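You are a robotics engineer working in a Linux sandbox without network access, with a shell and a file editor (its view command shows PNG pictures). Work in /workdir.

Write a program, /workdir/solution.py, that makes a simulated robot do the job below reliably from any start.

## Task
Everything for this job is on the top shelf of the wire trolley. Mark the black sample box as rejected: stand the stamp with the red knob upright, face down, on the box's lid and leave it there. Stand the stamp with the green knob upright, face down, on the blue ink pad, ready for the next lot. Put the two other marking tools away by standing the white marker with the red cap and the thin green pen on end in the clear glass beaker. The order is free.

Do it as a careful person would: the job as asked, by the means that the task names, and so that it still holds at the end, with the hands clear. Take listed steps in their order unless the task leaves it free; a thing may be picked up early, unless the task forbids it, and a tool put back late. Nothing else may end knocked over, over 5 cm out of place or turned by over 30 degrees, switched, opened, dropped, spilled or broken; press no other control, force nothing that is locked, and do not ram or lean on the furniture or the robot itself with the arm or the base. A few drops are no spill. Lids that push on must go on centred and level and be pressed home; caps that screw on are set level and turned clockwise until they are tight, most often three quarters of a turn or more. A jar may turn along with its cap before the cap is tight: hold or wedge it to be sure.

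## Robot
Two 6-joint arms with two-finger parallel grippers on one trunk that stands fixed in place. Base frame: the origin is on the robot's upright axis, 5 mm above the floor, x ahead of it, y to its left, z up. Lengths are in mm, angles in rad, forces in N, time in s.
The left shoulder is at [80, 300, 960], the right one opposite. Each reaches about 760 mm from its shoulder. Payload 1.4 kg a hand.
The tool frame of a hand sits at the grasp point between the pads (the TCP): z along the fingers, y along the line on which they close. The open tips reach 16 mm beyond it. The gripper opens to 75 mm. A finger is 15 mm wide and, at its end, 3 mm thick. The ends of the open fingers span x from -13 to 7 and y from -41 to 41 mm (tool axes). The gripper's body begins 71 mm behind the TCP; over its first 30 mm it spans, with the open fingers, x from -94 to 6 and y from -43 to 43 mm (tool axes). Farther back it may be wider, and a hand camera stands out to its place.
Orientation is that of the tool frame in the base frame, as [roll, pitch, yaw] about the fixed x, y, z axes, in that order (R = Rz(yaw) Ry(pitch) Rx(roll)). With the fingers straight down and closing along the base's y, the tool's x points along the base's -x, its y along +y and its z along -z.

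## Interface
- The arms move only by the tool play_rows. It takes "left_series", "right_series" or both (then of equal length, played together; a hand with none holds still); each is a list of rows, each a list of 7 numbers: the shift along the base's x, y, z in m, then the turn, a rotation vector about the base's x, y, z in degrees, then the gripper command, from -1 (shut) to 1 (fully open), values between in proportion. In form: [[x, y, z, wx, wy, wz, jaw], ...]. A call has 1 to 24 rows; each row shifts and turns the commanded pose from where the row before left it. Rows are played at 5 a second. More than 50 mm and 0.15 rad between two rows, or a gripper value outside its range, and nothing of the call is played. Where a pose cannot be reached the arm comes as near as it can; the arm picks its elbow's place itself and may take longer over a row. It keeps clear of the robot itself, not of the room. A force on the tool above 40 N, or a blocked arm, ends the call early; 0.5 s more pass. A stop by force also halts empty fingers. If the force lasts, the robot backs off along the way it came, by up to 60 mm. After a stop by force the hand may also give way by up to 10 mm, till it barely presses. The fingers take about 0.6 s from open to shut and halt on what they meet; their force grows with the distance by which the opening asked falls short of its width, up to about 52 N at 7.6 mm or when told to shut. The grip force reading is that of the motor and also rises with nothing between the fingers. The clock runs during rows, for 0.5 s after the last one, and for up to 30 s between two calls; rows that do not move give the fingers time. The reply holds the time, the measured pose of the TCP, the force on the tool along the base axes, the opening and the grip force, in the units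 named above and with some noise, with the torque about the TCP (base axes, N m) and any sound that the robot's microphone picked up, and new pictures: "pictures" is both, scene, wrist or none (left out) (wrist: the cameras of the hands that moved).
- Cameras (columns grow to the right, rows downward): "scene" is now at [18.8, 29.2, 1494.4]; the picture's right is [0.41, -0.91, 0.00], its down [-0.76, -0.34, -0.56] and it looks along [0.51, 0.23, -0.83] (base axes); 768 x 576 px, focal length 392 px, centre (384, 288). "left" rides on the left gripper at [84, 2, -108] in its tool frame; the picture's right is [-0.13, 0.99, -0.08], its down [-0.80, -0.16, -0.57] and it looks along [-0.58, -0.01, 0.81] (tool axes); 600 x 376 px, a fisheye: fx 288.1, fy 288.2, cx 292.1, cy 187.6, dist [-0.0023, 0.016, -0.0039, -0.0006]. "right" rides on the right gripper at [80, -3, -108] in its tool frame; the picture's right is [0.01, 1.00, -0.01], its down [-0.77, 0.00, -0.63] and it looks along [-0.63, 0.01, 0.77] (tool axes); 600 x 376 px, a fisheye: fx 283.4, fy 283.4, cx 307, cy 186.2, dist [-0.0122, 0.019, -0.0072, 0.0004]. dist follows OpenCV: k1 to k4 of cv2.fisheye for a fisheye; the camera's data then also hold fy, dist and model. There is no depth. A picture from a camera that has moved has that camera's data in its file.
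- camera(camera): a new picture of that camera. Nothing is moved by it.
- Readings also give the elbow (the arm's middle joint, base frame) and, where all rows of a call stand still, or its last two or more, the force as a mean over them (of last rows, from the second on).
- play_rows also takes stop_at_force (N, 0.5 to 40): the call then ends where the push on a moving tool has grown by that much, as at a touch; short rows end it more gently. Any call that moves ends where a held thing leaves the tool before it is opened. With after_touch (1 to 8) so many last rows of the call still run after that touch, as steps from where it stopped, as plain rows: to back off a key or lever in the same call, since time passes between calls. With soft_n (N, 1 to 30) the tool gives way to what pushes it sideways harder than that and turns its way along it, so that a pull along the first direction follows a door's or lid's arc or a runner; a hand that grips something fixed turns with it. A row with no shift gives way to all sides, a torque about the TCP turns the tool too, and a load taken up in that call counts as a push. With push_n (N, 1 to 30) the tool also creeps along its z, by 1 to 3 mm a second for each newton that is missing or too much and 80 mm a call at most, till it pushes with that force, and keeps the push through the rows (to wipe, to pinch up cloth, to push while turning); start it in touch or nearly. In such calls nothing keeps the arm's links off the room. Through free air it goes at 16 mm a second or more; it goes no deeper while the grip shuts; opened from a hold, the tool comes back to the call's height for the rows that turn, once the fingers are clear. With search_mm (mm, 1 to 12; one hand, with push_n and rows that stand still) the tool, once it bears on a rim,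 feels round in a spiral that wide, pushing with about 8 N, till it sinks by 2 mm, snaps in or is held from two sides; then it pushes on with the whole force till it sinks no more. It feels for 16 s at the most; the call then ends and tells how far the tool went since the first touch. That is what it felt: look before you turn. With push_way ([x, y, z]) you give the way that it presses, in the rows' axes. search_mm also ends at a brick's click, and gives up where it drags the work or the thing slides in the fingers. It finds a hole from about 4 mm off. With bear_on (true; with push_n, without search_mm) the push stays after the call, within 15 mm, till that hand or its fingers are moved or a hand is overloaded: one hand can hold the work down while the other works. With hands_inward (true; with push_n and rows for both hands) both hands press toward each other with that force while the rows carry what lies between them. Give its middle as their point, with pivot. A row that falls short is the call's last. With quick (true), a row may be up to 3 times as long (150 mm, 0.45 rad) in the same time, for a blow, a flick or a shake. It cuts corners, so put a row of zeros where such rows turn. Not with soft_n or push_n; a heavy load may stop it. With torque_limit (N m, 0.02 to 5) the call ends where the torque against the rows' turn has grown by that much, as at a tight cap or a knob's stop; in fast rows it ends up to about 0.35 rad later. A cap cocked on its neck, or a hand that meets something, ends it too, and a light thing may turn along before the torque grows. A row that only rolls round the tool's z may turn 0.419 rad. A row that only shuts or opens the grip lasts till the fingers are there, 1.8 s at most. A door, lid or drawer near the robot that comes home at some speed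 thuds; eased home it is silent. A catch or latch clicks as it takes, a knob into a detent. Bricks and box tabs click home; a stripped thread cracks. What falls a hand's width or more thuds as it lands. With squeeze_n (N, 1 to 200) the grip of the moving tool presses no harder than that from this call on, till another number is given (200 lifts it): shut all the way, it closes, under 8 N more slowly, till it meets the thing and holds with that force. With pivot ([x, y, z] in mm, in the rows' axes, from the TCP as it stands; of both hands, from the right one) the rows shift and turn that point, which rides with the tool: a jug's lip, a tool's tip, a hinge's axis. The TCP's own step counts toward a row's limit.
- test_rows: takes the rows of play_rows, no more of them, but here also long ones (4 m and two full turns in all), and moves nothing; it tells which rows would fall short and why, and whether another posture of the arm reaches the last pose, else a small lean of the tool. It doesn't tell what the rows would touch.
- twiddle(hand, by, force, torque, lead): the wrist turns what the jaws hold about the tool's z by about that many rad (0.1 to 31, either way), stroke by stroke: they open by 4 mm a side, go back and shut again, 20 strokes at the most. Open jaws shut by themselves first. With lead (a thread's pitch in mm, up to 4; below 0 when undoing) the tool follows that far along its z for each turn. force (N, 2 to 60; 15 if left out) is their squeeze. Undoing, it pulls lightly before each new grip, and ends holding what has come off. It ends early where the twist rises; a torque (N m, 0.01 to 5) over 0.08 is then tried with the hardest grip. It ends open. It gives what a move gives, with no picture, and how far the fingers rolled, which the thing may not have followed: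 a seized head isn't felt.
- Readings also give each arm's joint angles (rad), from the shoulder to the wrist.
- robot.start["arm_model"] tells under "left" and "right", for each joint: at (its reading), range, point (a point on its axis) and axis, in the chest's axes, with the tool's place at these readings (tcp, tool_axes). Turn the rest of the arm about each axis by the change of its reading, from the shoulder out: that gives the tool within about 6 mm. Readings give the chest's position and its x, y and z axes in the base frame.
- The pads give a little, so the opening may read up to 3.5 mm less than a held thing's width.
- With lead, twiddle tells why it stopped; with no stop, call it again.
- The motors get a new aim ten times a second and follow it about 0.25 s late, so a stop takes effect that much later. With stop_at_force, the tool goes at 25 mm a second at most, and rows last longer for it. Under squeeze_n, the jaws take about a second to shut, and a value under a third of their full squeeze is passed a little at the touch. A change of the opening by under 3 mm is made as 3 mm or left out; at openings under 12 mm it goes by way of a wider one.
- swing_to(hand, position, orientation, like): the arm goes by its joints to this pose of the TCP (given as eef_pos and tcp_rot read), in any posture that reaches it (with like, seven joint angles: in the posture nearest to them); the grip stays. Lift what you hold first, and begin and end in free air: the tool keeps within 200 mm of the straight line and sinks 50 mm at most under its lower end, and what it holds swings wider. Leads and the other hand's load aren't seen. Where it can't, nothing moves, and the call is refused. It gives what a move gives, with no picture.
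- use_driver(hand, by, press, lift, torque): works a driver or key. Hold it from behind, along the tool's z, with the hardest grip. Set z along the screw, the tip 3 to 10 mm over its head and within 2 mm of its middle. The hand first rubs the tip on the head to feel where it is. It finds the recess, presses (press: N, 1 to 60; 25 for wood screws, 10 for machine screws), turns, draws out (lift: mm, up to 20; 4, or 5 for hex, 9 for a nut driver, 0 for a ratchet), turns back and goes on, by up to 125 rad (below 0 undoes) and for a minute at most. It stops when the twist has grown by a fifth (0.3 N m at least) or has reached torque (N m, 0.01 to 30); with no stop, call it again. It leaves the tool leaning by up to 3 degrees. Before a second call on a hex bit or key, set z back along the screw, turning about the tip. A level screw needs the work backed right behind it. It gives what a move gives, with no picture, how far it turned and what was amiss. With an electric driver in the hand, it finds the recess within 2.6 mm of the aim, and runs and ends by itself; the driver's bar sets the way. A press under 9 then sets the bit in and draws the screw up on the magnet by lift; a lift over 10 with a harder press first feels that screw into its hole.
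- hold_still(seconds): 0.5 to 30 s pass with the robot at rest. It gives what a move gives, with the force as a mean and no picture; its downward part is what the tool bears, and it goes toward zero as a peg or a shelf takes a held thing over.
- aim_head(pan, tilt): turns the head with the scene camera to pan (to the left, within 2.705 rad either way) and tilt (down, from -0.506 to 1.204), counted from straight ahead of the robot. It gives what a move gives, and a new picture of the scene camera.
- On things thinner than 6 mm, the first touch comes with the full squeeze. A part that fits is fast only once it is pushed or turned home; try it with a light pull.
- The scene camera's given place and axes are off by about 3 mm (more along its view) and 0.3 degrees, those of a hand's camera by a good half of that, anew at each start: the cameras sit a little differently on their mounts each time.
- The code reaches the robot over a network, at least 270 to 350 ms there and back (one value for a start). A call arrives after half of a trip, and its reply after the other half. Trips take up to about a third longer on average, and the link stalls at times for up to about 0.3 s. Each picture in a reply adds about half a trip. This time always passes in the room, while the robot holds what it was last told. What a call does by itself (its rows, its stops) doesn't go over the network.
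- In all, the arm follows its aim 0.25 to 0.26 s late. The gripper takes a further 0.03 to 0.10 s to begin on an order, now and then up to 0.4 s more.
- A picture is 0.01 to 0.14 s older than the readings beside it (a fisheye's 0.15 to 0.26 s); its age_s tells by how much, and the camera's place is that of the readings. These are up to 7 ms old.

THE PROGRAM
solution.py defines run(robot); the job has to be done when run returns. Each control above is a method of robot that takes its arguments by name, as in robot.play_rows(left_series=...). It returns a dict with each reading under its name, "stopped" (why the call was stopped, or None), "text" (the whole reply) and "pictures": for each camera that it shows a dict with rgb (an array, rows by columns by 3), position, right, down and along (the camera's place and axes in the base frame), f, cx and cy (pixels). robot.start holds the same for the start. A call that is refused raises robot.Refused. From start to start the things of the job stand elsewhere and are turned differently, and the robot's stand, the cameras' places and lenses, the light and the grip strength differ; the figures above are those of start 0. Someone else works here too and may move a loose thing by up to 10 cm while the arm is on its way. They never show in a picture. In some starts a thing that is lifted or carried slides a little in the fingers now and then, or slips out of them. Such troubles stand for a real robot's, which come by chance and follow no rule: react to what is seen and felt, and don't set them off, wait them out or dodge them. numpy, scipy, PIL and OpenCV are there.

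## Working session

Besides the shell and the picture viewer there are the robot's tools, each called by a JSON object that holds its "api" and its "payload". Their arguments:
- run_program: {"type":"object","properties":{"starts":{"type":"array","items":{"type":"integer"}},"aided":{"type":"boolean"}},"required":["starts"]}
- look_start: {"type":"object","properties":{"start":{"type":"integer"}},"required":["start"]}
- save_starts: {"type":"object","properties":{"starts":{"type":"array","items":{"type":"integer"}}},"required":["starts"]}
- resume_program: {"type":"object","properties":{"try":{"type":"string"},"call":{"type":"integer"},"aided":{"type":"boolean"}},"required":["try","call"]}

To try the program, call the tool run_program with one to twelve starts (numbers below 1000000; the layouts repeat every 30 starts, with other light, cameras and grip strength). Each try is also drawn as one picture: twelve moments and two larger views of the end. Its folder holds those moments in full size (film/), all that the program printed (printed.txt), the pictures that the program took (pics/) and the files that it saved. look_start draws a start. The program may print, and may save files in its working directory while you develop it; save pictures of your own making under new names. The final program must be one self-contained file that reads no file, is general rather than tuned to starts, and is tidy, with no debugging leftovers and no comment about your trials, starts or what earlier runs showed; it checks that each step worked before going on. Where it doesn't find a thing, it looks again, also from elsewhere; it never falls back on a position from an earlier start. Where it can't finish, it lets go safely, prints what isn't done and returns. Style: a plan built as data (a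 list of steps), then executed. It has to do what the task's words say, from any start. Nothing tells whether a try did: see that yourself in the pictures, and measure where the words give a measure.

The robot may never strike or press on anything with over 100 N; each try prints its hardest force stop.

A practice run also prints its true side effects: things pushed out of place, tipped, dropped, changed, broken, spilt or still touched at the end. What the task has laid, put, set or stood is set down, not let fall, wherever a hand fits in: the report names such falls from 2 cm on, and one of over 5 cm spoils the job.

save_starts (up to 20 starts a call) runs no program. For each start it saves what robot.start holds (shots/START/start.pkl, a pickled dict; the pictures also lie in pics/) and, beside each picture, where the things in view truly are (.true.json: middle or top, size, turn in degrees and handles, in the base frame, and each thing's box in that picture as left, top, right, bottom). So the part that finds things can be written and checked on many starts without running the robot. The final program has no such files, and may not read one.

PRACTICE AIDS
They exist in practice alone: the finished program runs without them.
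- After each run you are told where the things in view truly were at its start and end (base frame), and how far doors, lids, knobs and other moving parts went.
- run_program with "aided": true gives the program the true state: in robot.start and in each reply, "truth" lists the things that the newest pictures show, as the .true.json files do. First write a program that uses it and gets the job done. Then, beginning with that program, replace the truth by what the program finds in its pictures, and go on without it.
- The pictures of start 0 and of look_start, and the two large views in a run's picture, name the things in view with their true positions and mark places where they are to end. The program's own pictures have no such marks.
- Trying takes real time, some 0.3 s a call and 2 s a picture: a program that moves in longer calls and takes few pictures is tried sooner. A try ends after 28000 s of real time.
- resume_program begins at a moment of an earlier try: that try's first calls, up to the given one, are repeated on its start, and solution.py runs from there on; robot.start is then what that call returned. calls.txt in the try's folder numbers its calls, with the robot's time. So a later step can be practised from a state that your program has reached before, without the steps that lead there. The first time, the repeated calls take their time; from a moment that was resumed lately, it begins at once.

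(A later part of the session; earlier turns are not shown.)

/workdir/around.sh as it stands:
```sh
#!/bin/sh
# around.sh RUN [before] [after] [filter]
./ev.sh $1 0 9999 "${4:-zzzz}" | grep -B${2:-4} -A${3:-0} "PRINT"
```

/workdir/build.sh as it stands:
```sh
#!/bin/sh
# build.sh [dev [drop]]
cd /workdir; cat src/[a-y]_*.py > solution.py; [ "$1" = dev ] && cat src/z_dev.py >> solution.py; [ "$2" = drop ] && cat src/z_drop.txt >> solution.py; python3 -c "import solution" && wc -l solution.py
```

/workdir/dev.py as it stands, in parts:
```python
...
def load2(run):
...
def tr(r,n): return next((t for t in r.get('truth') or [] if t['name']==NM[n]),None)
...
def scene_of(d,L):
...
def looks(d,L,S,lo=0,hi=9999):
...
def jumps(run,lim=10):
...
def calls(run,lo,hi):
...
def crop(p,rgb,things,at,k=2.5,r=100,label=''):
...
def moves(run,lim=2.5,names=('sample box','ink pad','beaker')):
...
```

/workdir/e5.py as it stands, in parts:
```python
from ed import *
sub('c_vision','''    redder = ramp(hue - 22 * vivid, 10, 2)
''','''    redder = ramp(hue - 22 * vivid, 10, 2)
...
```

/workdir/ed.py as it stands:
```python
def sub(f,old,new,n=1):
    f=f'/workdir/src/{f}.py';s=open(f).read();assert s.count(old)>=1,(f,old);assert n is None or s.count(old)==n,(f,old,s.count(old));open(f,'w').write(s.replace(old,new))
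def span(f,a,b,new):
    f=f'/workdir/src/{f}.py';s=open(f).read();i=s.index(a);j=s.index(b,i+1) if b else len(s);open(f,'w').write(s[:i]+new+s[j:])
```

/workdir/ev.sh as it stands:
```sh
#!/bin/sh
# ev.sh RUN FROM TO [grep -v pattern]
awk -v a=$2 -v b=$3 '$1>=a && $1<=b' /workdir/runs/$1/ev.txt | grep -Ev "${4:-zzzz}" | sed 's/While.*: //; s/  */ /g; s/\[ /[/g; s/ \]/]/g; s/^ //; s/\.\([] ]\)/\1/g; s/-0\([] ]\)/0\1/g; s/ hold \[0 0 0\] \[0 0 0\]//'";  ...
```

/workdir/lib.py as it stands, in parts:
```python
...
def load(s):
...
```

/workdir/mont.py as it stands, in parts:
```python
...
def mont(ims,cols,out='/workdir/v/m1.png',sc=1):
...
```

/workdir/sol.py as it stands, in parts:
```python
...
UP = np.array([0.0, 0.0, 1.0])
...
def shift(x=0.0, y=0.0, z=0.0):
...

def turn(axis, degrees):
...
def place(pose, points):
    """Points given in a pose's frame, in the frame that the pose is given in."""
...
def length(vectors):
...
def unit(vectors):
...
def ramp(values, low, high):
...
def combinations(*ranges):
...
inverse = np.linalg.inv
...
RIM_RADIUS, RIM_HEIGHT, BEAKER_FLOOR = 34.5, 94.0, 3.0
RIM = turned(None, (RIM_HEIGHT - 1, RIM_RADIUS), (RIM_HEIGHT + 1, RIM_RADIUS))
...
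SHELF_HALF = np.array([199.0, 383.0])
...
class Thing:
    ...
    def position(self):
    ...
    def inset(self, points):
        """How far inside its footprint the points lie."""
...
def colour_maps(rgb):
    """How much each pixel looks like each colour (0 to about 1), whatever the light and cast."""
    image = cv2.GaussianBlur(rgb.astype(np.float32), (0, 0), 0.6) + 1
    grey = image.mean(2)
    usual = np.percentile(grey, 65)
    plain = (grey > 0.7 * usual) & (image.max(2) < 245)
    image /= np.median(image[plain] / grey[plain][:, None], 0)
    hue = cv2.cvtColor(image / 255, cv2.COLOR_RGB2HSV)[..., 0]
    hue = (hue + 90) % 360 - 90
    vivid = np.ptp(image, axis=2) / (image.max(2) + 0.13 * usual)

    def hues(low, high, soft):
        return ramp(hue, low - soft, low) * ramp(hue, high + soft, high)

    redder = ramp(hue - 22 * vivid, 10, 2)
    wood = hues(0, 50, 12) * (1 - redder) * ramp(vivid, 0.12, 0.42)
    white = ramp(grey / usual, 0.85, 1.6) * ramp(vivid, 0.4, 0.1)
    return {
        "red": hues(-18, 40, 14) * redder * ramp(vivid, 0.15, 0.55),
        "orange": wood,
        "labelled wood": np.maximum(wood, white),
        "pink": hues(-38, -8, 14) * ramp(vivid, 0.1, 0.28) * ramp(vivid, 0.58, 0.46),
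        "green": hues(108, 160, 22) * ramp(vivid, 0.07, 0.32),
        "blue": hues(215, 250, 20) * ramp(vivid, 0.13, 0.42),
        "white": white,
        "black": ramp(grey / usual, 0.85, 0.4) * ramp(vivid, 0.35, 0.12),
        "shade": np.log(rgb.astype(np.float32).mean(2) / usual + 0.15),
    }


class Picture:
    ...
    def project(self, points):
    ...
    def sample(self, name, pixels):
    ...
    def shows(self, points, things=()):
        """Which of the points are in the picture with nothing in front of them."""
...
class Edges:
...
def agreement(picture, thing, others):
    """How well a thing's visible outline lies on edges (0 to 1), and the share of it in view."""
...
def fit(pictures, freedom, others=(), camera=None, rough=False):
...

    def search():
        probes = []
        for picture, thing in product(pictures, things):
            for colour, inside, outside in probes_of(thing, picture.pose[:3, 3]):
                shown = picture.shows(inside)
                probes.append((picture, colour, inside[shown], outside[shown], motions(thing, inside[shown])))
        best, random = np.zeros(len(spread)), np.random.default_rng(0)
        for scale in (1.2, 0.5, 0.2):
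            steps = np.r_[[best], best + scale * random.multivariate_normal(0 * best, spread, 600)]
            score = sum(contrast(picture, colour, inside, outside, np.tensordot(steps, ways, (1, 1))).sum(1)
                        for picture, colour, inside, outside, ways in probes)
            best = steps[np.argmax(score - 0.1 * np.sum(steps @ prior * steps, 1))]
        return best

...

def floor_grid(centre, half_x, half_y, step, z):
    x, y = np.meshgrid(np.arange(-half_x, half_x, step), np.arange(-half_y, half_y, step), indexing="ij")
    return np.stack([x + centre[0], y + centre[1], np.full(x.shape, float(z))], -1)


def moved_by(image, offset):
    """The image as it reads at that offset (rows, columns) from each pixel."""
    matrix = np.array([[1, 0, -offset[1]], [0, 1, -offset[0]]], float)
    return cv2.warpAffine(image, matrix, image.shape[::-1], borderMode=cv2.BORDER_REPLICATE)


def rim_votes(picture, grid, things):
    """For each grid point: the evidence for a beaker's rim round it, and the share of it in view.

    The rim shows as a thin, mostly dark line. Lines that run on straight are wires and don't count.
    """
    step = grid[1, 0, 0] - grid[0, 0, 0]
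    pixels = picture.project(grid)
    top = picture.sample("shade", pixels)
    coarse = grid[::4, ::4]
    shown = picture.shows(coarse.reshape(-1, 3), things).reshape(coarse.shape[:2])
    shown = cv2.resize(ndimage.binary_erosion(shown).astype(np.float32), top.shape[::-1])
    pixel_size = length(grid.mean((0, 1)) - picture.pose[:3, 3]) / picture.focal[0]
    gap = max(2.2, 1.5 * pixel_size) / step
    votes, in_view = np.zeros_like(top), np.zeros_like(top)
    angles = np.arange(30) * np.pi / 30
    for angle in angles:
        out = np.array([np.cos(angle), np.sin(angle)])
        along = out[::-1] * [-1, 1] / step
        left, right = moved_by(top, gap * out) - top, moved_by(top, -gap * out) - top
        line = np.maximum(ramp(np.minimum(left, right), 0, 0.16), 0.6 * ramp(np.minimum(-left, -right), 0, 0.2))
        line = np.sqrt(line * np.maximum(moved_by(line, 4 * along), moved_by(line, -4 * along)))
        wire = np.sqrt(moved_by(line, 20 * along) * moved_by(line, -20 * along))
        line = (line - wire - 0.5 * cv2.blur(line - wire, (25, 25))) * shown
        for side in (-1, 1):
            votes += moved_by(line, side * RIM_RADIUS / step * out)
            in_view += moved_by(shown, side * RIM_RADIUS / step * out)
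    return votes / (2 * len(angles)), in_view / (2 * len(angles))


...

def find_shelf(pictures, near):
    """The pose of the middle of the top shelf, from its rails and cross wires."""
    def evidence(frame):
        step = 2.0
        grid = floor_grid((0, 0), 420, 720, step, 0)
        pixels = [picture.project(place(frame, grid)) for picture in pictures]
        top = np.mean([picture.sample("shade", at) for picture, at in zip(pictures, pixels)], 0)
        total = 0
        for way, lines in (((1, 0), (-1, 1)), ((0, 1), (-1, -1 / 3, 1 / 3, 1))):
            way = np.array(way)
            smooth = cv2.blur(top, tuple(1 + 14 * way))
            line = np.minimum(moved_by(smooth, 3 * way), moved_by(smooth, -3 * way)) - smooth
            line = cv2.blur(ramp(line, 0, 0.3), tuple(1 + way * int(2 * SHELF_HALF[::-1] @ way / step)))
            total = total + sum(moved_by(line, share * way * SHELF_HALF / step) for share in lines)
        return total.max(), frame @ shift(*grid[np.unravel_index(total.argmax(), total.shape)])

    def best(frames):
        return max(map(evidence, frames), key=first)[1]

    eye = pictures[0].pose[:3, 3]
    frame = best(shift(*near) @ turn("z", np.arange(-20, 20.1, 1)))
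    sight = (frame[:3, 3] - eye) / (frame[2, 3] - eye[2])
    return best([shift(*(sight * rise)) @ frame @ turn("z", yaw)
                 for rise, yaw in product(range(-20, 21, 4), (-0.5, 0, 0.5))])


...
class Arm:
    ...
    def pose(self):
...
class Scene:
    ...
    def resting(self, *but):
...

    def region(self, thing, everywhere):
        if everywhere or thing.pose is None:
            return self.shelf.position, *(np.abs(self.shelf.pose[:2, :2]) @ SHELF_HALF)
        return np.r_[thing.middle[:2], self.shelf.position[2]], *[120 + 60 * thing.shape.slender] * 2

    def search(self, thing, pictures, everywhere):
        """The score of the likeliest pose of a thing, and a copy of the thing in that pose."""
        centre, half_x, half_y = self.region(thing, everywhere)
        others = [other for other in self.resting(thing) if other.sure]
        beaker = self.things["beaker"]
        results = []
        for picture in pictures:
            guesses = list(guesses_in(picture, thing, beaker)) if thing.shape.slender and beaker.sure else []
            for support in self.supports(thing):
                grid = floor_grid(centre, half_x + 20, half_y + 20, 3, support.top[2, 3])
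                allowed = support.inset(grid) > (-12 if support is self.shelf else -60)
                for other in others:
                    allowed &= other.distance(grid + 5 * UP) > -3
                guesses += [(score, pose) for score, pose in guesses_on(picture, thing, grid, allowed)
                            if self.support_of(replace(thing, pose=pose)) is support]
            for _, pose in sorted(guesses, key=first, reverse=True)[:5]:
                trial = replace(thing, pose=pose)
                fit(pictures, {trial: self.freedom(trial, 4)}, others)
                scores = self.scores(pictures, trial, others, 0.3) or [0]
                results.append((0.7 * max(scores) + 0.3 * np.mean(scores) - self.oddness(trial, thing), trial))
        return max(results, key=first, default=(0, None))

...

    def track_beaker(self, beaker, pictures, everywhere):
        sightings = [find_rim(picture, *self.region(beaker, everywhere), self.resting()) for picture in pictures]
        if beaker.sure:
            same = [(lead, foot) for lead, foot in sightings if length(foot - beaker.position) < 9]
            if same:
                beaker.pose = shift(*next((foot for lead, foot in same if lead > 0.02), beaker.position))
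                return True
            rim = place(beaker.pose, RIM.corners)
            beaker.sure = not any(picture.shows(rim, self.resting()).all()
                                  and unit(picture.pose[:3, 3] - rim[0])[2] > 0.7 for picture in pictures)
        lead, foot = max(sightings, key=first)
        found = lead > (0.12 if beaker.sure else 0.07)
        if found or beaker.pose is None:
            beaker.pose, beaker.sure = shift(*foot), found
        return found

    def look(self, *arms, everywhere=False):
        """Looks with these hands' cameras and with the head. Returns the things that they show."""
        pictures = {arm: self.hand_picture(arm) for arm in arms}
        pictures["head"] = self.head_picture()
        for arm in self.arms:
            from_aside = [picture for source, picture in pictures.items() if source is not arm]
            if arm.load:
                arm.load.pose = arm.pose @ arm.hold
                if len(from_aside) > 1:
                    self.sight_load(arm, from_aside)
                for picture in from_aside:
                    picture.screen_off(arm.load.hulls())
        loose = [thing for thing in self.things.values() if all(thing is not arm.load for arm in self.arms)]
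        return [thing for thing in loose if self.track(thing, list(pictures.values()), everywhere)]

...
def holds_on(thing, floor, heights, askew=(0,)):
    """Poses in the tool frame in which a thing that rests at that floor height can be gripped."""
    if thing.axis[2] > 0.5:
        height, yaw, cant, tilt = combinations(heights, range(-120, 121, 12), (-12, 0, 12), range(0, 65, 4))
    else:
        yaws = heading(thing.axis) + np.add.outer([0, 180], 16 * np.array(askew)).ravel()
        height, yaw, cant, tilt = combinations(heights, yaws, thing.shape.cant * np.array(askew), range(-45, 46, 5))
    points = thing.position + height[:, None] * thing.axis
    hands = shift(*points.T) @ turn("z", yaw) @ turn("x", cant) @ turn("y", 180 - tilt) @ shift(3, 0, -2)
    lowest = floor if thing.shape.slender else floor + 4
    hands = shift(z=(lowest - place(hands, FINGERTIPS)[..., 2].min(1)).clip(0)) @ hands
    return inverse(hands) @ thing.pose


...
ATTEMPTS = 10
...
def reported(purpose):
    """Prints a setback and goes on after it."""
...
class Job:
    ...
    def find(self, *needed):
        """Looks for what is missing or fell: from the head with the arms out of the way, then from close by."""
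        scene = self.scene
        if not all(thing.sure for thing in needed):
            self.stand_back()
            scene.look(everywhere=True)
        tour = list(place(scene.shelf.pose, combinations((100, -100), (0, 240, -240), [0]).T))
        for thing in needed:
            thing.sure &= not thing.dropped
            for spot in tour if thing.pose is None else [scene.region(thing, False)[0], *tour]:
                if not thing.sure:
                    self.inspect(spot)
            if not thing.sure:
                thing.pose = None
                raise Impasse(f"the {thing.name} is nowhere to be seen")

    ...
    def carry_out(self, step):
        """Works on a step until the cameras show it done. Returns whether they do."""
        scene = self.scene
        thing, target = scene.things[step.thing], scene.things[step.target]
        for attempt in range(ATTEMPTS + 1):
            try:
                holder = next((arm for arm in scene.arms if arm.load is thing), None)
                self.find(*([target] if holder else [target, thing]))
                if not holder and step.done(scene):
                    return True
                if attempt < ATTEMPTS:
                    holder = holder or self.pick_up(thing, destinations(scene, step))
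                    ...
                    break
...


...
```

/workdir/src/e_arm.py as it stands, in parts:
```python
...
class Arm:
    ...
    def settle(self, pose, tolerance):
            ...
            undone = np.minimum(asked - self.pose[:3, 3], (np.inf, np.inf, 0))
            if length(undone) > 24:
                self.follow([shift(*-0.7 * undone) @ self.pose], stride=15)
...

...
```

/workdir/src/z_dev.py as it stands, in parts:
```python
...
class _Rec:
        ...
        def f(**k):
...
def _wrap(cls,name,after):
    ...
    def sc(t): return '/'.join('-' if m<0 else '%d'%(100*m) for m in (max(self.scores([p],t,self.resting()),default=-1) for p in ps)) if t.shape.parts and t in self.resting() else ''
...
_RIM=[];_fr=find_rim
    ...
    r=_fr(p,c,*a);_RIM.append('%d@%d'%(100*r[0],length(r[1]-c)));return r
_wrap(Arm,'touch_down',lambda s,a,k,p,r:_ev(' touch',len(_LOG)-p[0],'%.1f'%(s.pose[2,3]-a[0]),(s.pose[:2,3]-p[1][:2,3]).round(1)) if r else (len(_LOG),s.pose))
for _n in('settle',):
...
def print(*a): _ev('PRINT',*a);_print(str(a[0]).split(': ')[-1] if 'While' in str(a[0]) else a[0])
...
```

```bash
cd /workdir && grep -n "CARRY\|PRINT" runs/013_start26/ev.txt | cut -d: -f2- | sed 's/While.*: //' | cut -c1-50 | tr '\n' '|'; echo; ./ev.sh 013_start26 85 135 'fix|settle' | sed 's/sam.* bea/bea/; s/ pen.*rim/ rim/' | cut -c1-110; python3 -c "
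from dev import *
moves('013_start26',25,('marker',));moves('013_start26',3,('beaker',))" | tr '\n' '|' | sed 's/  */ /g'
```

```text
  4 CARRY_OUT stand the red stamp on the sample bo| 38 CARRY_OUT stand the green stamp on the ink pad| 70 CARRY_OUT stand the marker in the beaker|104 PRINT the marker is no longer where it was.|109 PRINT the marker is no longer where it was.|186 CARRY_OUT stand the pen in the beaker|202 PRINT something is in the hand's way.|270 PRINT the beaker is out of sight.|314 CARRY_OUT stand the red stamp on the sample bo|314 CARRY_OUT stand the green stamp on the ink pad|314 CARRY_OUT stand the marker in the beaker|316 PRINT the arm was held up on its way.|331 PRINT the fingers missed the marker.|359 PRINT the marker is nowhere to be seen.|359 CARRY_OUT stand the pen in the beaker|361 PRINT Not done: stand the marker in the beaker|
85 look bea mar rim [-5@167, 0@137]
85 SET_DOWN 
86 travel l [417 28 620] y-49 t6
88 look bea mar rim [-12@153, -1@137]
92 touch 3 1.4 [-0.4 -0.7]
93 fingers l 42 41.9
96 look bea mar+71/- rim [-9@158, 0@137]
96 PICK_UP 
97 travel l [290 370 970] y0 t0
98 fingers r 42 41.9
99 travel r [449 -11 737] y-50 t0
101 look bea+ mar+78/89 rim [-14@168, 3@2]
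102 travel r [449 -10 662] y-50 t0
104 look bea+ mar+77/15 rim [-15@169, 3@0]
104 PRINT the marker is no longer where it was.
104 PICK_UP 
105 travel r [290 -370 970] y0 t0
106 fingers l 42 41.9
107 travel l [460 18 663] y-41 t9
109 look bea mar+84/78 rim [-10@163, 0@109]
109 PRINT the marker is no longer where it was.
109 PICK_UP 
110 fingers l 42 41.9
111 travel l [487 3 663] y-30 t20
113 look bea mar+85/87 rim [-14@166, 0@109]
120 look bea mar+78/- rim [-15@169, 0@138]
125 touch 3 -0.5 [5 -4.5]
126 fingers l 0 16.0
129 look bea mar rim [-15@169, -1@138]
129 SET_DOWN 
130 travel l [431 -2 622] y-35 t21
132 look bea mar rim [-15@169, -1@138]
135 touch 2 1.3 [-0.5 0.1]
86 mar(85)[-11. -13. 33.]|103 mar(102)[ 55. -21. 1.]|130 mar(129)[-49. -11. 37.]|161 mar(160)[-39. 280. 251.]|162 mar(161)[-18. 22. -64.]|168 mar(167)[ -3. -3. -71.]|174 mar(173)[ 1. 2. -53.]|330 mar(329)[ 91. 177. -641.]|197 bea(196)[4. 2. 0.]|201 bea(200)[4. 1. 0.]|202 bea(201)[4. 2. 0.]|
```

```bash
cd /workdir && ./ev.sh 013_start26 137 187 'fix|settle|fingers' | sed 's/sam.* bea/bea/; s/ pen.*rim/ rim/' | cut -c1-110; python3 -c "
from dev import *
jumps('013_start26',25)
d,L,S=load2('013_start26');print([(s[0],s[4]['beaker'][0][:2,3].round().tolist(),s[4]['beaker'][2]) for s in S if s[1]=='scene'][:3])"; ./ev.sh 013_start26 0 12 'fix|settle|fingers' | sed 's/sam.* bea/bea/; s/ pen.*rim/ rim/' | grep look
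```

```text
139 look bea mar+74/69 rim [-14@166, 0@107]
139 PICK_UP 
140 travel l [290 370 970] y0 t0
142 travel r [465 -28 662] y-35 t5
144 look bea+ mar+88/88 rim [-15@169, 4@0]
149 look bea+ mar+89/88 rim [-15@169, 3@0]
152 touch 3 -2.5 [-1.4 -0.9]
156 look bea+ mar rim [-15@169, 3@0]
156 SET_DOWN 
157 travel l [324 442 920] y20 t-10
160 sight [1.9 0.3 0.2] [0 0 0]
160 look bea+ mar rim [-15@169, 1@69, 2@0]
162 travel r [353 301 835] y78 t85
165 sight [0 0 0] [0 0 0]
165 look bea+ mar rim [-15@169, 0@70, 6@0]
171 sight [0 0 0] [0 0 0]
171 look bea+ mar rim [-1@114, 0@70, 1@0]
178 touch 5 4.2 [2.3 6.2]
181 sight [0 0 0] [0 0 0]
181 look bea mar rim [3@106, 1@39, 0@32]
186 look bea mar+79/6/34 rim [0@62, 0@38, 2@70]
186 CARRY_OUT stand the pen in the beaker
186 PICK_UP 
187 travel l [290 370 970] y0 t0
013_start26 104 marker [463.  15. 590.] axis [ 0.7 -0.7  0. ] err 34 True
013_start26 109 marker [490.   1. 590.] axis [ 0.9 -0.5 -0. ] err 3 True
013_start26 280 beaker [617. -99. 628.] axis [0. 0. 1.] err 4 True
013_start26 333 marker [359. 327. 647.] axis [-0.1  0.5  0.9] err 195 False
[(5, [352.0, 291.0], np.False_), (9, [352.0, 291.0], np.False_), (12, [352.0, 291.0], np.False_)]
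5 look bea? mar+90 rim [2@368]
9 look bea? mar+-/88 rim [-15@169, 2@2]
12 look bea? mar+-/87 rim [-15@169, 0@66]
```

```bash
cd /workdir && cat > t24.py <<'EOF'
from dev import *
d,L,S=load2('013_start26');ims=[]
k=next(s[0] for s in S if s[4]['beaker'][2]);print(k)
for lo in(5,k):
    i,ps,rgbs,th=next(looks(d,L,S,lo));p=ps[-1];z=th['beaker'].position[2]
    for c in((602,-103),(352,291)):
        grid=floor_grid(c,70,70,1.25,z+94);v,iv=rim_votes(p,grid,list(th.values()));print(i,c,v[48:64,48:64].max().round(2),iv[56,56].round(2),z)
        ims.append(crop(p,rgbs[-1],[],(*c,z+94),2.5,130,str(i)))
print(th['ink pad'].position,tr(L[5][2],'ink pad')['foot_top_z'])
mont(ims,4)
EOF
python3 t24.py
```

```text
23
5 (602, -103) 0.34 1.0 581.0
5 (352, 291) 0.37 1.0 581.0
24 (602, -103) 0.35 1.0 581.0
24 (352, 291) 0.34 0.85 581.0
[612.36850165  39.54330382 580.96124223] [585.0, 599.0]
```

View /workdir/v/m1.png

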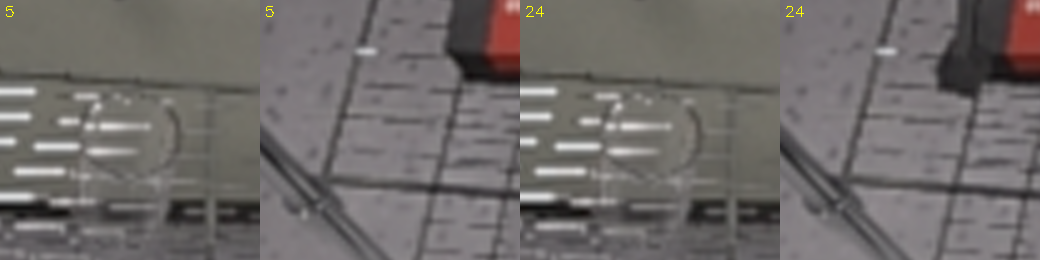

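```bash
cd /workdir && cat > t25.py <<'EOF'
from dev import *
# dataset for the rim detector: (run, call, head?, top view, shown, true index, pixel size, elevation)
D=[]
for run in sys.argv[2:]:
    run=os.path.basename(run);d,L,S=load2(run);T={};j=0;sc=scene_of(d,L);nh=0;last=max(s[0] for s in S)
    for i,ps,rgbs,th in looks(d,L,S):
        for j in range(j,i+1): T.update({t['name']:t for t in L[j][2].get('truth') or []})
        F=sc.shelf.pose;c=np.array(T['lab beaker']['centre']);c[2]=F[2,3]+94;cl=place(inverse(F),c)[0]
        for p in ps:
            head=p.fisheye is None;el=unit(p.pose[:3,3]-c)[2]
            if p.shows(place(shift(*c-94*UP),RIM.corners),list(th.values())).mean()<.6 or el<.45: continue
            if head and i not in(S[0][0],last) or not head and nh>5: continue
            nh+=not head
            g=floor_grid((0,0),240,423,1.25,94) if head else floor_grid(cl,160,160,1.25,94);G=place(F,g)
            top=p.sample('shade',p.project(G));co=G[::4,::4];sh=p.shows(co.reshape(-1,3),list(th.values())).reshape(co.shape[:2])
            D.append((run,i,head,top.astype('float16'),sh,(cl-g[0,0])[:2]/1.25,length(G.mean((0,1))-p.pose[:3,3])/p.focal[0],el))
pickle.dump(D,open(sys.argv[1],'wb'))
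EOF
python3 t25.py rimA.pkl runs/010* runs/011* & python3 t25.py rimB.pkl runs/013* runs/012_start17 runs/012_start20; wait
cat > t26.py <<'EOF'
from dev import *
import time
from multiprocessing import Pool
D=pickle.load(open('rimA.pkl','rb'))+pickle.load(open('rimB.pkl','rb'))
def sectors(top,shown,px,med=0,cross=0,L=4):
    step=1.25;gap=max(2.2,1.5*px)/step
    if med:
        for size in((med,1),(1,med)): top=top-ndimage.median_filter(top,footprint=(np.arange(med)%4==0).reshape(size))
    V=np.zeros((2,30)+top.shape,'float32');I=V.copy()
    for k,angle in enumerate(np.arange(30)*np.pi/30):
        out=np.array([np.cos(angle),np.sin(angle)]);along=out[::-1]*[-1,1]/step
        def ridge(o):
            l,r=moved_by(top,gap*o)-top,moved_by(top,-gap*o)-top
            return np.maximum(ramp(np.minimum(l,r),0,.16),.6*ramp(np.minimum(-l,-r),0,.2))
        line=ridge(out)
        if cross: line=(line-cross*ridge(along*step)).clip(0)
        line=np.sqrt(line*np.maximum(moved_by(line,L*along),moved_by(line,-L*along)))
        wire=np.sqrt(moved_by(line,20*along)*moved_by(line,-20*along))
        line=(line-wire-.5*cv2.blur(line-wire,(25,25)))*shown
        for s,side in enumerate((-1,1)): V[s,k]=moved_by(line,side*RIM_RADIUS/step*out);I[s,k]=moved_by(shown,side*RIM_RADIUS/step*out)
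    return V.reshape(60,*top.shape),I.reshape(60,*top.shape)
VAR=eval(sys.argv[1])
def one(x):
    run,i,head,top,sh,c,px,el=x;top=top.astype('float32');shown=cv2.resize(ndimage.binary_erosion(sh).astype(np.float32),top.shape[::-1]);o=[]
    dist=1.25*np.hypot(*(np.indices(top.shape)-c[:,None,None]))[32:-32,32:-32]
    for kw in VAR:
        V,I=sectors(top,shown,px,**kw);iv=I.mean(0);w=(1-.6*np.cos(4*np.arange(60)*np.pi/30)).astype('float32')
        for v in(V.mean(0),np.tensordot(w,V,1)/60):
            v=(v/np.sqrt(np.maximum(iv,.5)))[32:-32,32:-32];o.append((v[dist<11].max(),v[dist>18].max()))
    return o
if __name__=='__main__':
    cv2.setNumThreads(1);R=np.array(Pool(2).map(one,D));H=np.array([x[2] for x in D]);print(H.sum(),(~H).sum())
    for k in range(R.shape[1]):
        print(VAR[k//2],'w' if k%2 else ' ',*['| T %s F %s lead %s'%tuple(np.round(100*np.percentile(a,q)).astype(int) for a,q in((R[m,k,0],[0,50]),(R[m,k,1],[50,100]),(R[m,k,0]-R[m,k,1],[0,10,50]))) for m in(H,~H)])
EOF
time python3 t26.py "[{},dict(med=49),dict(cross=1),dict(L=7),dict(med=49,cross=1,L=7)]"
```

```text
48 143
{}   | T [25 53] F [33 40] lead [-4  4 17] | T [ 7 33] F [19 27] lead [-18   0  13]
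{} w | T [28 53] F [30 38] lead [-2  7 20] | T [ 9 34] F [17 26] lead [-17   0  16]
{'med': 49}   | T [22 50] F [27 35] lead [ 2  9 22] | T [ 7 29] F [15 24] lead [-14   0  14]
{'med': 49} w | T [25 50] F [27 35] lead [ 4 12 23] | T [ 8 32] F [15 25] lead [-14   2  15]
{'cross': 1}   | T [18 37] F [24 28] lead [-5  2 13] | T [ 6 26] F [15 21] lead [-12  -1  11]
{'cross': 1} w | T [17 38] F [20 25] lead [-4  6 17] | T [ 5 27] F [14 19] lead [-12   1  14]
{'L': 7}   | T [23 49] F [30 37] lead [-4  4 15] | T [ 8 29] F [18 26] lead [-12   0  12]
{'L': 7} w | T [23 49] F [27 36] lead [ 0  8 19] | T [ 8 30] F [16 23] lead [-13   0  15]
{'med': 49, 'cross': 1, 'L': 7}   | T [15 31] F [17 21] lead [-2  3 14] | T [ 3 20] F [10 17] lead [-8  0 10]
{'med': 49, 'cross': 1, 'L': 7} w | T [14 34] F [16 22] lead [-2  6 16] | T [ 4 21] F [10 18] lead [-9  0 11]
real	1m49.073s
user	3m27.293s
sys	0m7.124s
```

```bash
cd /workdir && cat > t27.py <<'EOF'
import sys;sys.argv=['',"[dict(med=49)]"]
from t26 import *
E=[x for x in D if not x[2]];R=np.array([one(x)[1] for x in E]);el=np.array([x[7] for x in E]);lead=R[:,0]-R[:,1]
for a,b in((.45,.6),(.6,.7),(.7,.85),(.85,1)): m=(el>a)&(el<=b);print(a,m.sum(),np.percentile(lead[m],[0,10,50]).round(2))
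ims=[]
for k in np.argsort(lead+(el<.6))[:6]:
    x=E[k];im=cv2.cvtColor((x[3].astype('f')*130+130).clip(0,255).astype('uint8')[64:192,64:192],8);im=cv2.resize(im,(200,200));cv2.putText(im,'%s %d %.2f e%.2f'%(x[0][-2:],x[1],lead[k],el[k]),(2,14),0,.45,(0,255,255));ims.append(im)
mont(ims,6)
EOF
python3 t27.py
```

```text
0.45 36 [-0.14 -0.03  0.09]
0.6 37 [-0.05  0.01  0.12]
0.7 61 [-0.02  0.08  0.24]
0.85 9 [0.08 0.18 0.25]
```

View /workdir/v/m1.png

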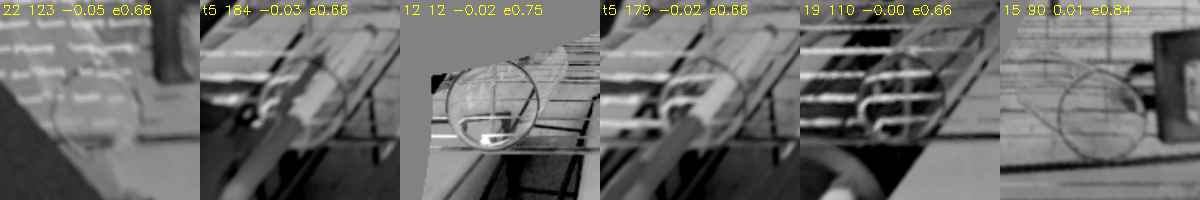

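```bash
cd /workdir && cat > t28.py <<'EOF'
import sys;sys.argv=['',"[]"]
from t26 import *
import t26
RS=(32,33.2,34.4,35.6,36.8)
def one(x):
    run,i,head,top,sh,c,px,el=x;top=top.astype('float32');shown=cv2.resize(ndimage.binary_erosion(sh).astype(np.float32),top.shape[::-1]);o=[]
    dist=1.25*np.hypot(*(np.indices(top.shape)-c[:,None,None]))[32:-32,32:-32];w=(1-.6*np.cos(4*np.arange(60)*np.pi/30)).astype('float32')
    for t26.RIM_RADIUS in RS:
        V,I=sectors(top,shown,px,49);v=(np.tensordot(w,V,1)/60/np.sqrt(np.maximum(I.mean(0),.5)))[32:-32,32:-32];o.append((v[dist<13].max(),v[dist>20].max()))
    return o
cv2.setNumThreads(1);R=np.array(Pool(2).map(one,D));H=np.array([x[2] for x in D]);el=np.array([x[7] for x in D])
for ks in([0],[1],[2],[3],[4],[1,2,3],[0,1,2,3,4]):
    Q=R[:,ks].max(1);print(ks,*['| T %s F %s lead %s'%tuple(np.round(100*np.percentile(a,q)).astype(int) for a,q in((Q[m,0],[0,50]),(Q[m,1],[50,100]),(Q[m,0]-Q[m,1],[0,10,50]))) for m in(H,~H&(el>.7),~H&(el<=.7))])
EOF
python3 t28.py
```

```text
[0] | T [17 28] F [28 33] lead [-9 -6  2] | T [15 24] F [14 22] lead [ 1  5 11] | T [10 26] F [19 29] lead [-14  -3   6]
[1] | T [27 42] F [27 36] lead [-4  7 15] | T [17 27] F [13 21] lead [ 2  7 13] | T [11 28] F [17 30] lead [-20   0  10]
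[2] | T [26 51] F [27 35] lead [ 3 13 23] | T [18 36] F [13 19] lead [ 0 10 23] | T [ 8 29] F [17 25] lead [-15  -1  12]
[3] | T [22 38] F [27 34] lead [-2  3 11] | T [17 33] F [14 21] lead [ 1  8 18] | T [ 8 31] F [18 28] lead [-17  -3  12]
[4] | T [22 31] F [27 36] lead [-6 -2  4] | T [13 27] F [13 19] lead [-4  7 13] | T [ 7 27] F [17 29] lead [-20  -2   9]
[1, 2, 3] | T [27 51] F [28 36] lead [ 0 11 21] | T [22 38] F [14 21] lead [ 3 11 24] | T [11 31] F [19 30] lead [-20   0  12]
[0, 1, 2, 3, 4] | T [27 51] F [30 36] lead [ 0 10 20] | T [23 38] F [15 22] lead [ 7 11 24] | T [11 32] F [21 30] lead [-18   0  12]
```

```bash
cd /workdir && cat > e8.py <<'EOF'
from ed import *
span('d_find','def floor_grid','def moved_by','''def floor_grid(half_x, half_y, step, z):
    x, y = np.meshgrid(np.arange(-half_x, half_x, step), np.arange(-half_y, half_y, step), indexing="ij")
    return np.stack([x, y, np.full(x.shape, float(z))], -1)


''')
span('d_find','def rim_votes','def find_shelf','''def rim_votes(picture, frame, half, things):
    """Places on the shelf round a frame, and for each the evidence that the beaker stands there.

    Its rim shows as a thin, mostly dark line. Lines that run on straight are wires and don't count,
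    and the arcs that run across the wires at a slant count the most.
    """
    step, margin = 1.25, 32
    grid = place(frame, floor_grid(*half + margin * step, step, RIM_HEIGHT))
    top = picture.sample("shade", picture.project(grid))
    for shape in ((49, 1), (1, 49)):
        top -= ndimage.median_filter(top, footprint=np.arange(49).reshape(shape) % 4 == 0)
    coarse = grid[::4, ::4]
    shown = picture.shows(coarse.reshape(-1, 3), things).reshape(coarse.shape[:2])
    shown = cv2.resize(ndimage.binary_erosion(shown).astype(np.float32), top.shape[::-1])
    distance = length(grid.mean((0, 1)) - picture.pose[:3, 3])
    gap = max(2.2, 1.5 * distance / picture.focal[0]) / step
    radii = RIM_RADIUS / step * (1 + np.array([-12, 0, 12]) / max(distance, 200))
    votes, in_view = np.zeros((3, *top.shape), np.float32), np.zeros_like(top)
    for angle in np.arange(30) * np.pi / 30:
        out = np.array([np.cos(angle), np.sin(angle)])
        along = out[::-1] * [-1, 1] / step
        left, right = moved_by(top, gap * out) - top, moved_by(top, -gap * out) - top
        line = np.maximum(ramp(np.minimum(left, right), 0, 0.16), 0.6 * ramp(np.minimum(-left, -right), 0, 0.2))
        line = np.sqrt(line * np.maximum(moved_by(line, 4 * along), moved_by(line, -4 * along)))
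        line -= np.sqrt(moved_by(line, 20 * along) * moved_by(line, -20 * along))
        line = (line - 0.5 * cv2.blur(line, (25, 25))) * shown
        line *= (1 - 0.6 * np.cos(4 * angle)) / 60
        for side in (-1, 1):
            votes += [moved_by(line, side * radius * out) for radius in radii]
            in_view += moved_by(shown, side * radii[1] * out) / 60
    votes, inner = votes.max(0) / np.sqrt(np.maximum(in_view, 0.5)), np.s_[margin:-margin, margin:-margin]
    return grid[inner].reshape(-1, 3) - UP * RIM_HEIGHT, votes[inner].ravel()


''')
sub('d_find','floor_grid((0, 0), ','floor_grid(',2)
span('f_scene','    def region','    def search','''    def region(self, thing, everywhere):
        """A frame on the shelf, and how far to look for a thing along its x and y."""
        if everywhere or thing.pose is None:
            return self.shelf.pose, SHELF_HALF
        frame = shift(*(thing.middle - self.shelf.position)[:2]) @ self.shelf.pose
        return frame, np.full(2, 120 + 60 * thing.shape.slender)

''')
sub('f_scene','centre, half_x, half_y = self.region','frame, half = self.region')
sub('f_scene','floor_grid(centre, half_x + 20, half_y + 20, 3, support.top[2, 3])','place(frame, floor_grid(*half + 20, 3, support.top[2, 3] - frame[2, 3]))')
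span('f_scene','    def track_beaker','    def look(self','''    def track_beaker(self, beaker, pictures, everywhere):
        """Wires can pass for the glass: a faint sighting is only a hint until a hand sees it there from above."""
        sightings = []
        for picture in pictures:
            close = picture.fisheye is not None
            places, votes = rim_votes(picture, *self.region(beaker, everywhere), self.resting())
            votes *= self.shelf.inset(places) > 15
            foot = places[votes.argmax()]
            lead = votes.max() - max(votes[length(places - foot) > 16].max(), 0.17 if close else 0.25)
            sightings.append((lead, foot))
            if beaker.pose is not None:
                rim = place(beaker.pose, RIM.corners)
                from_above = picture.shows(rim, self.resting()).mean() > 0.9
                from_above &= unit(picture.pose[:3, 3] - rim.mean(0))[2] > 0.7
                if length(foot - beaker.position) < 10 and (beaker.sure or close and lead > 0.03):
                    beaker.pose, beaker.sure = shift(*foot) if lead > 0.02 else beaker.pose, True
                    return True
                if from_above and votes[length(places - beaker.position) < 10].max(initial=0) < votes.max() - 0.06:
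                    beaker.sure = False
        lead, foot = max(sightings, key=first)
        if lead > 0.12 or everywhere and not beaker.sure:
            beaker.pose, beaker.sure = shift(*foot), lead > 0.12
        return lead > 0.12

''')
sub('h_job','[scene.region(thing, False)[0], *tour]','[scene.region(thing, False)[0][:3, 3], *tour]')
sub('h_job','''        for attempt in range(ATTEMPTS + 1):''','''        with reported("see where the glass stands"):
            self.find(scene.things["beaker"])
        for attempt in range(ATTEMPTS + 1):''')
span('z_dev','_RIM=[]','_wrap(Arm,\'touch','''_RIM=[];_fr=rim_votes
def rim_votes(p,f,*a):
    P,v=_fr(p,f,*a);b=P[v.argmax()];_RIM.append('%d-%d@%d'%(100*v.max(),100*v[length(P-b)>16].max(),length(b-f[:3,3])));return P,v
''')
EOF
python3 e8.py; cat > t29.py <<'EOF'
from dev import *
import time
# replay the beaker's tracking
for run in sys.argv[1:]:
    run=os.path.basename(run);d,L,S=load2(run);T={};j=0;sc=scene_of(d,L);b=sc.things['beaker'];o='';t0=0
    for i,ps,rgbs,th in looks(d,L,S,0,200):
        for j in range(j,i+1): T.update({t['name']:t for t in L[j][2].get('truth') or []})
        th.pop('beaker',0);sc.things.update(th);t0-=time.process_time();r=sc.track_beaker(b,ps,not o);t0+=time.process_time();e=length(b.position[:2]-T['lab beaker']['centre'][:2])
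        o+=('+' if r else '.' if b.sure else '?')+('(%d)'%e if e>10 else '')
    print(run,o,'%.0fs'%t0)
EOF
python3 t29.py 013_start26 013_start22 010_start2 & python3 t29.py 010_start5 010_start19 011_start12; wait; for r in 21 27 29; do ./around.sh 013_start$r 4 0 look; done; python3 -c "
from dev import *
calls('013_start26',316,316)"
```

```text
013_start26 ?+(22)+++++++++++++++++++..++++++....+++++. 22s
013_start22 ++.......++++++(10)+++......++++++...+++++ 20s
010_start2 ?+++++++++++++++++++++++....+++++++++++ 18s
010_start5 ++++(12)+..........+....++.++....++++++++++ 19s
010_start19 +++.......+.+........++++++..++++++++.+ 22s
011_start12 +++++++...++++++++(13)+++...++..++.++++++ 20s
171 touch 4 4.3 [-0.2 -0.5]
172 ODD stopped in row 3 (right hand): the held thing left the tool; the commanded pose is now the measured one []
172 fingers r 0 0.0
173 fingers r 34 33.9
173 PRINT the fingers missed the pen.
10 travel l [565 11 725] y-35 t32
11 fix l [3.3 6.1 -8.5] [4.6 -0.2 -1.7]
17 settle 5 [-0.9 0 -1.1] [-0.2 -0.1 -0.1]
20 fix l [0.4 1.8 0.4] [-0.1 -0.3 0.1]
21 PRINT the resin mould is no longer where it was.
--
64 fingers l 0 28.9
66 fix l [0 1.5 -1] [0 -0.1 0] hold [-0.3 -2.1 0.1] [-0.7 0.6 -1]
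67 SET_DOWN 
68 ODD stopped in row 7 (left hand): the held thing left the tool; the commanded pose is now the measured one []
68 PRINT the green stamp slipped out of the fingers.
62 fix l [0.3 0.9 -1.1] [0.1 0.1 -0.1] hold [-0.8 -1.5 -0.5] [0.3 0.4 0]
63 SET_DOWN 
64 travel l [616 159 697] y-36 t32
65 fix l [0 5.2 -1] [0.5 0 0]
70 PRINT something holds the hand back.
316 l 19  [  62.9  -53.5 -309.3] [ 11.   -2.5 -36.3] -> [350.2, 308.8, 693.1] F [-1.  0. -0.] [  8.8  43.2   0.  123.7  10.8 101.1 -29.1] 41.9 stopped in row 19 (left hand): the force on the tool passed its limit at 40 N (the readings are from after the stop); the commanded pose is now the measured one
```

```bash
cd /workdir && cat > e9.py <<'EOF'
from ed import *
sub('g_plan','combinations(heights, range(-120','combinations(heights[:1], range(-120')
span('f_scene','    def track_beaker','    def look(self','''    def track_beaker(self, beaker, pictures, everywhere):
        """Wires can pass for the glass: a faint sighting is only a hint until a hand sees it there too.

        Only a view from above tells its place well.
        """
        sightings, confirmed = [], False
        for picture in pictures:
            close, eye = picture.fisheye is not None, picture.pose[:3, 3] - UP * RIM_HEIGHT
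            places, votes = rim_votes(picture, *self.region(beaker, everywhere), self.resting())
            votes *= self.shelf.inset(places) > 15
            foot = places[votes.argmax()]
            lead = votes.max() - max(votes[length(places - foot) > 16].max(), 0.17 if close else 0.25)
            steep = unit(eye - foot)[2] > 0.55
            sightings.append((lead, foot, steep))
            if beaker.pose is None:
                continue
            if length(foot - beaker.position) < (10 if steep else 20):
                confirmed |= beaker.sure or close and steep and lead > 0.03
                if confirmed and steep and lead > 0.02:
                    beaker.pose = shift(*foot)
                    break
            elif picture.shows(place(beaker.pose, RIM.corners), self.resting()).mean() > 0.9:
                there = votes[length(places - beaker.position) < 10].max(initial=0)
                beaker.sure &= there > votes.max() - 0.06 or unit(eye - beaker.position)[2] < 0.7
        lead, foot, steep = max(sightings, key=first)
        if confirmed:
            beaker.sure = True
        elif lead > 0.12 or everywhere and not beaker.sure:
            beaker.pose = shift(*foot)
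            beaker.sure = confirmed = steep and lead > 0.12
        return confirmed

''')
EOF
python3 e9.py; python3 t29.py 013_start26 013_start22 009_start7 & python3 t29.py 010_start5 011_start12 009_start19; wait; python3 -c "
from dev import *
calls('013_start21',167,172);calls('013_start29',67,70);jumps('013_start27',20)"
```

```text
013_start26 ?+(22)+++++++++++++++++++..++++++....+++++. 23s
013_start22 +++.+....+++++++++......++++++...+++++ 21s
009_start7 +++++++++++++++++++++...++++.+.++++++ 19s
010_start5 +++++..........+.+..++.++....++++++++++ 22s
011_start12 +++++++...+++++++++++...++..++.++++++ 21s
009_start19 +++......+.........+++++++++++++++++++ 22s
167 r 1  [ 0.7  1.5 -2.4] [ 0.3 -0.7 -0.3] -> [314.6, -153.4, 605.0] F [-0.  0.  3.] [  47.9   64.2    0.   131.5  -20.8  107.5 -104.7] 33.6 
168 r 6 P [0. 0. 0.] [0. 0. 0.] -> [314.3, -153.3, 592.8] F [ 0. -1.  2.] [  47.9   67.1    0.   129.9  -21.9  107.5 -104.6] 33.6 
169 r 2 P [0. 0. 0.] [0. 0. 0.] -> [314.2, -153.4, 591.6] F [-0.  0.  6.] [  48.    67.4    0.   129.7  -22.   107.5 -104.6] 33.9 
170 r 2 P [0. 0. 0.] [0. 0. 0.] -> [314.4, -153.9, 591.4] F [-2. -2.  7.] [  48.1   67.6    0.   129.6  -22.   107.9 -104.6] 33.9 
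171 r 2 P [0. 0. 0.] [0. 0. 0.] -> [314.4, -153.9, 591.5] F [-1. -1.  7.] [  48.1   67.6    0.   129.6  -22.   107.9 -104.6] 33.9 
172 r 3  [0. 0. 0.] [0. 0. 0.] -> [316.6, -153.0, 591.8] F [1. 0. 0.] [  48.3   67.8    0.   129.3  -22.4  108.7 -104.5] 0.0 stopped in row 3 (right hand): the held thing left the tool; the commanded pose is now the measured one
67 l 1  [ 5.2 -9.3  0.3] [-0.9 -1.  -0.1] -> [616.6, 155.5, 715.7] F [ 6. -1. -2.] [ 12.1  65.    0.   71.5   8.7  76.4 -20.3] 29.2 
68 l 1  [-7.8 -0.6 -7.7] [-0.   1.5 -0.1] -> [614.6, 154.5, 713.7] F [-0.  0.  1.] [ 12.2  65.1   0.   71.6   8.6  76.3 -19.9] 29.2 
69 l 1  [-5.8  0.4 -5.7] [ 0.2  1.  -0.2] -> [610.7, 153.9, 710.4] F [3. 1. 2.] [ 12.3  65.2   0.   72.    9.   76.2 -19.9] 29.2 
70 l 2  [11.  -0.6 13.5] [ 0. -0.  0.] -> [617.4, 153.2, 720.3] F [-12.   2.   3.] [ 12.2  65.7   0.   68.   13.   76.2 -19.9] 28.9 
013_start27 71 green stamp [578.  54. 721.] axis [-0.  0.  1.] err 28 False
013_start27 74 green stamp [575.  80. 628.] axis [0. 0. 1.] err 4 True
013_start27 231 resin mould [ 654. -169.  606.] axis [0. 0. 1.] err 416 True
```

```bash
cd /workdir && sed -i 's/if length(undone) > 24:/if length(undone) > 34:/' src/e_arm.py; ./ev.sh 013_start21 155 185 'fix|look|settle' | grep -E 'travel|touch'; cat > t30.py <<'EOF'
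from dev import *
ims=[]
for run,los in(('013_start27',(5,20,231)),('010_start2',(94,102)),('010_start9',(180,))):
    d,L,S=load2(run)
    for lo in los:
        i,ps,rgbs,th=next(looks(d,L,S,lo));t=th.get('resin mould')
        if not t: continue
        k=int(np.argmax([agreement(p,t,list(th.values()))[0] for p in ps]));p=ps[k]
        ims.append(crop(p,rgbs[k],[t],t.middle,2.2,90,'%s %d %.2f'%(run[-2:],i,agreement(p,t,list(th.values()))[0])));ims.append(crop(p,(255*np.dstack([p.maps['pink'],p.maps['red'],0*p.maps['red']])).astype('uint8'),[t],t.middle,2.2,90))
mont(ims[::2]+ims[1::2],len(ims)//2)
EOF
python3 t30.py
```

```text
156 travel r [321 -147 655] y151 t-19
171 touch 4 4.3 [-0.2 -0.5]
175 travel r [290 -370 970] y0 t0
178 travel r [421 -280 655] y-68 t-14
```

View /workdir/v/m1.png

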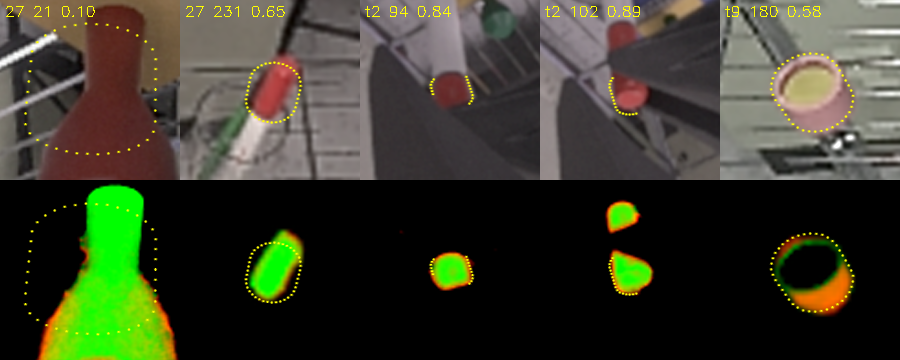

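```bash
cd /workdir && cat > e10.py <<'EOF'
from ed import *
sub('c_vision','''    wood = hues''','''    red = hues(-18, 40, 14) * redder * ramp(vivid, 0.15, 0.55)
    far_from_red = ramp(cv2.dilate(red, np.ones((9, 9))), 0.95, 0.75)
    wood = hues''')
sub('c_vision','''"red": hues(-18, 40, 14) * redder * ramp(vivid, 0.15, 0.55),''','"red": red,')
sub('c_vision',' * ramp(vivid, 0.58, 0.46),',' * far_from_red,')
EOF
cat > t31.py <<'EOF'
from dev import *
o=[]
for run in sorted(glob.glob('runs/01[0-3]*')):
    d,L,S=load2(os.path.basename(run));sc=scene_of(d,L);i,ps,rgbs,th=next(looks(d,L,S));th.pop('resin mould',0);sc.things.update(th)
    s,f=sc.search(sc.things['resin mould'],ps,True);P=th['ink pad'].pose;P=P if P[1,0]>0 else P@turn('z',180)
    t=next((tr(x[2],'resin mould') for x in L if tr(x[2],'resin mould')))
    o.append('%d%s'%(100*s,'' if f and length(f.middle-t['centre'])<20 else 'X'))
print(*o)
EOF
python3 t31.py; python3 e10.py; python3 t31.py; ./build.sh dev
```

```text
47X 86 55 44X 95 22X 94 20X 20X 91 87 19X 92 91 19X 72X 91 91 73 51X 74 94 29X 43X 23X 23X 69
26X 86 55 31X 95 22X 94 20X 20X 91 87 19X 92 91 19X 19X 91 91 73 23 74 94 29X 23X 23X 23X 69
1506 solution.py
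```

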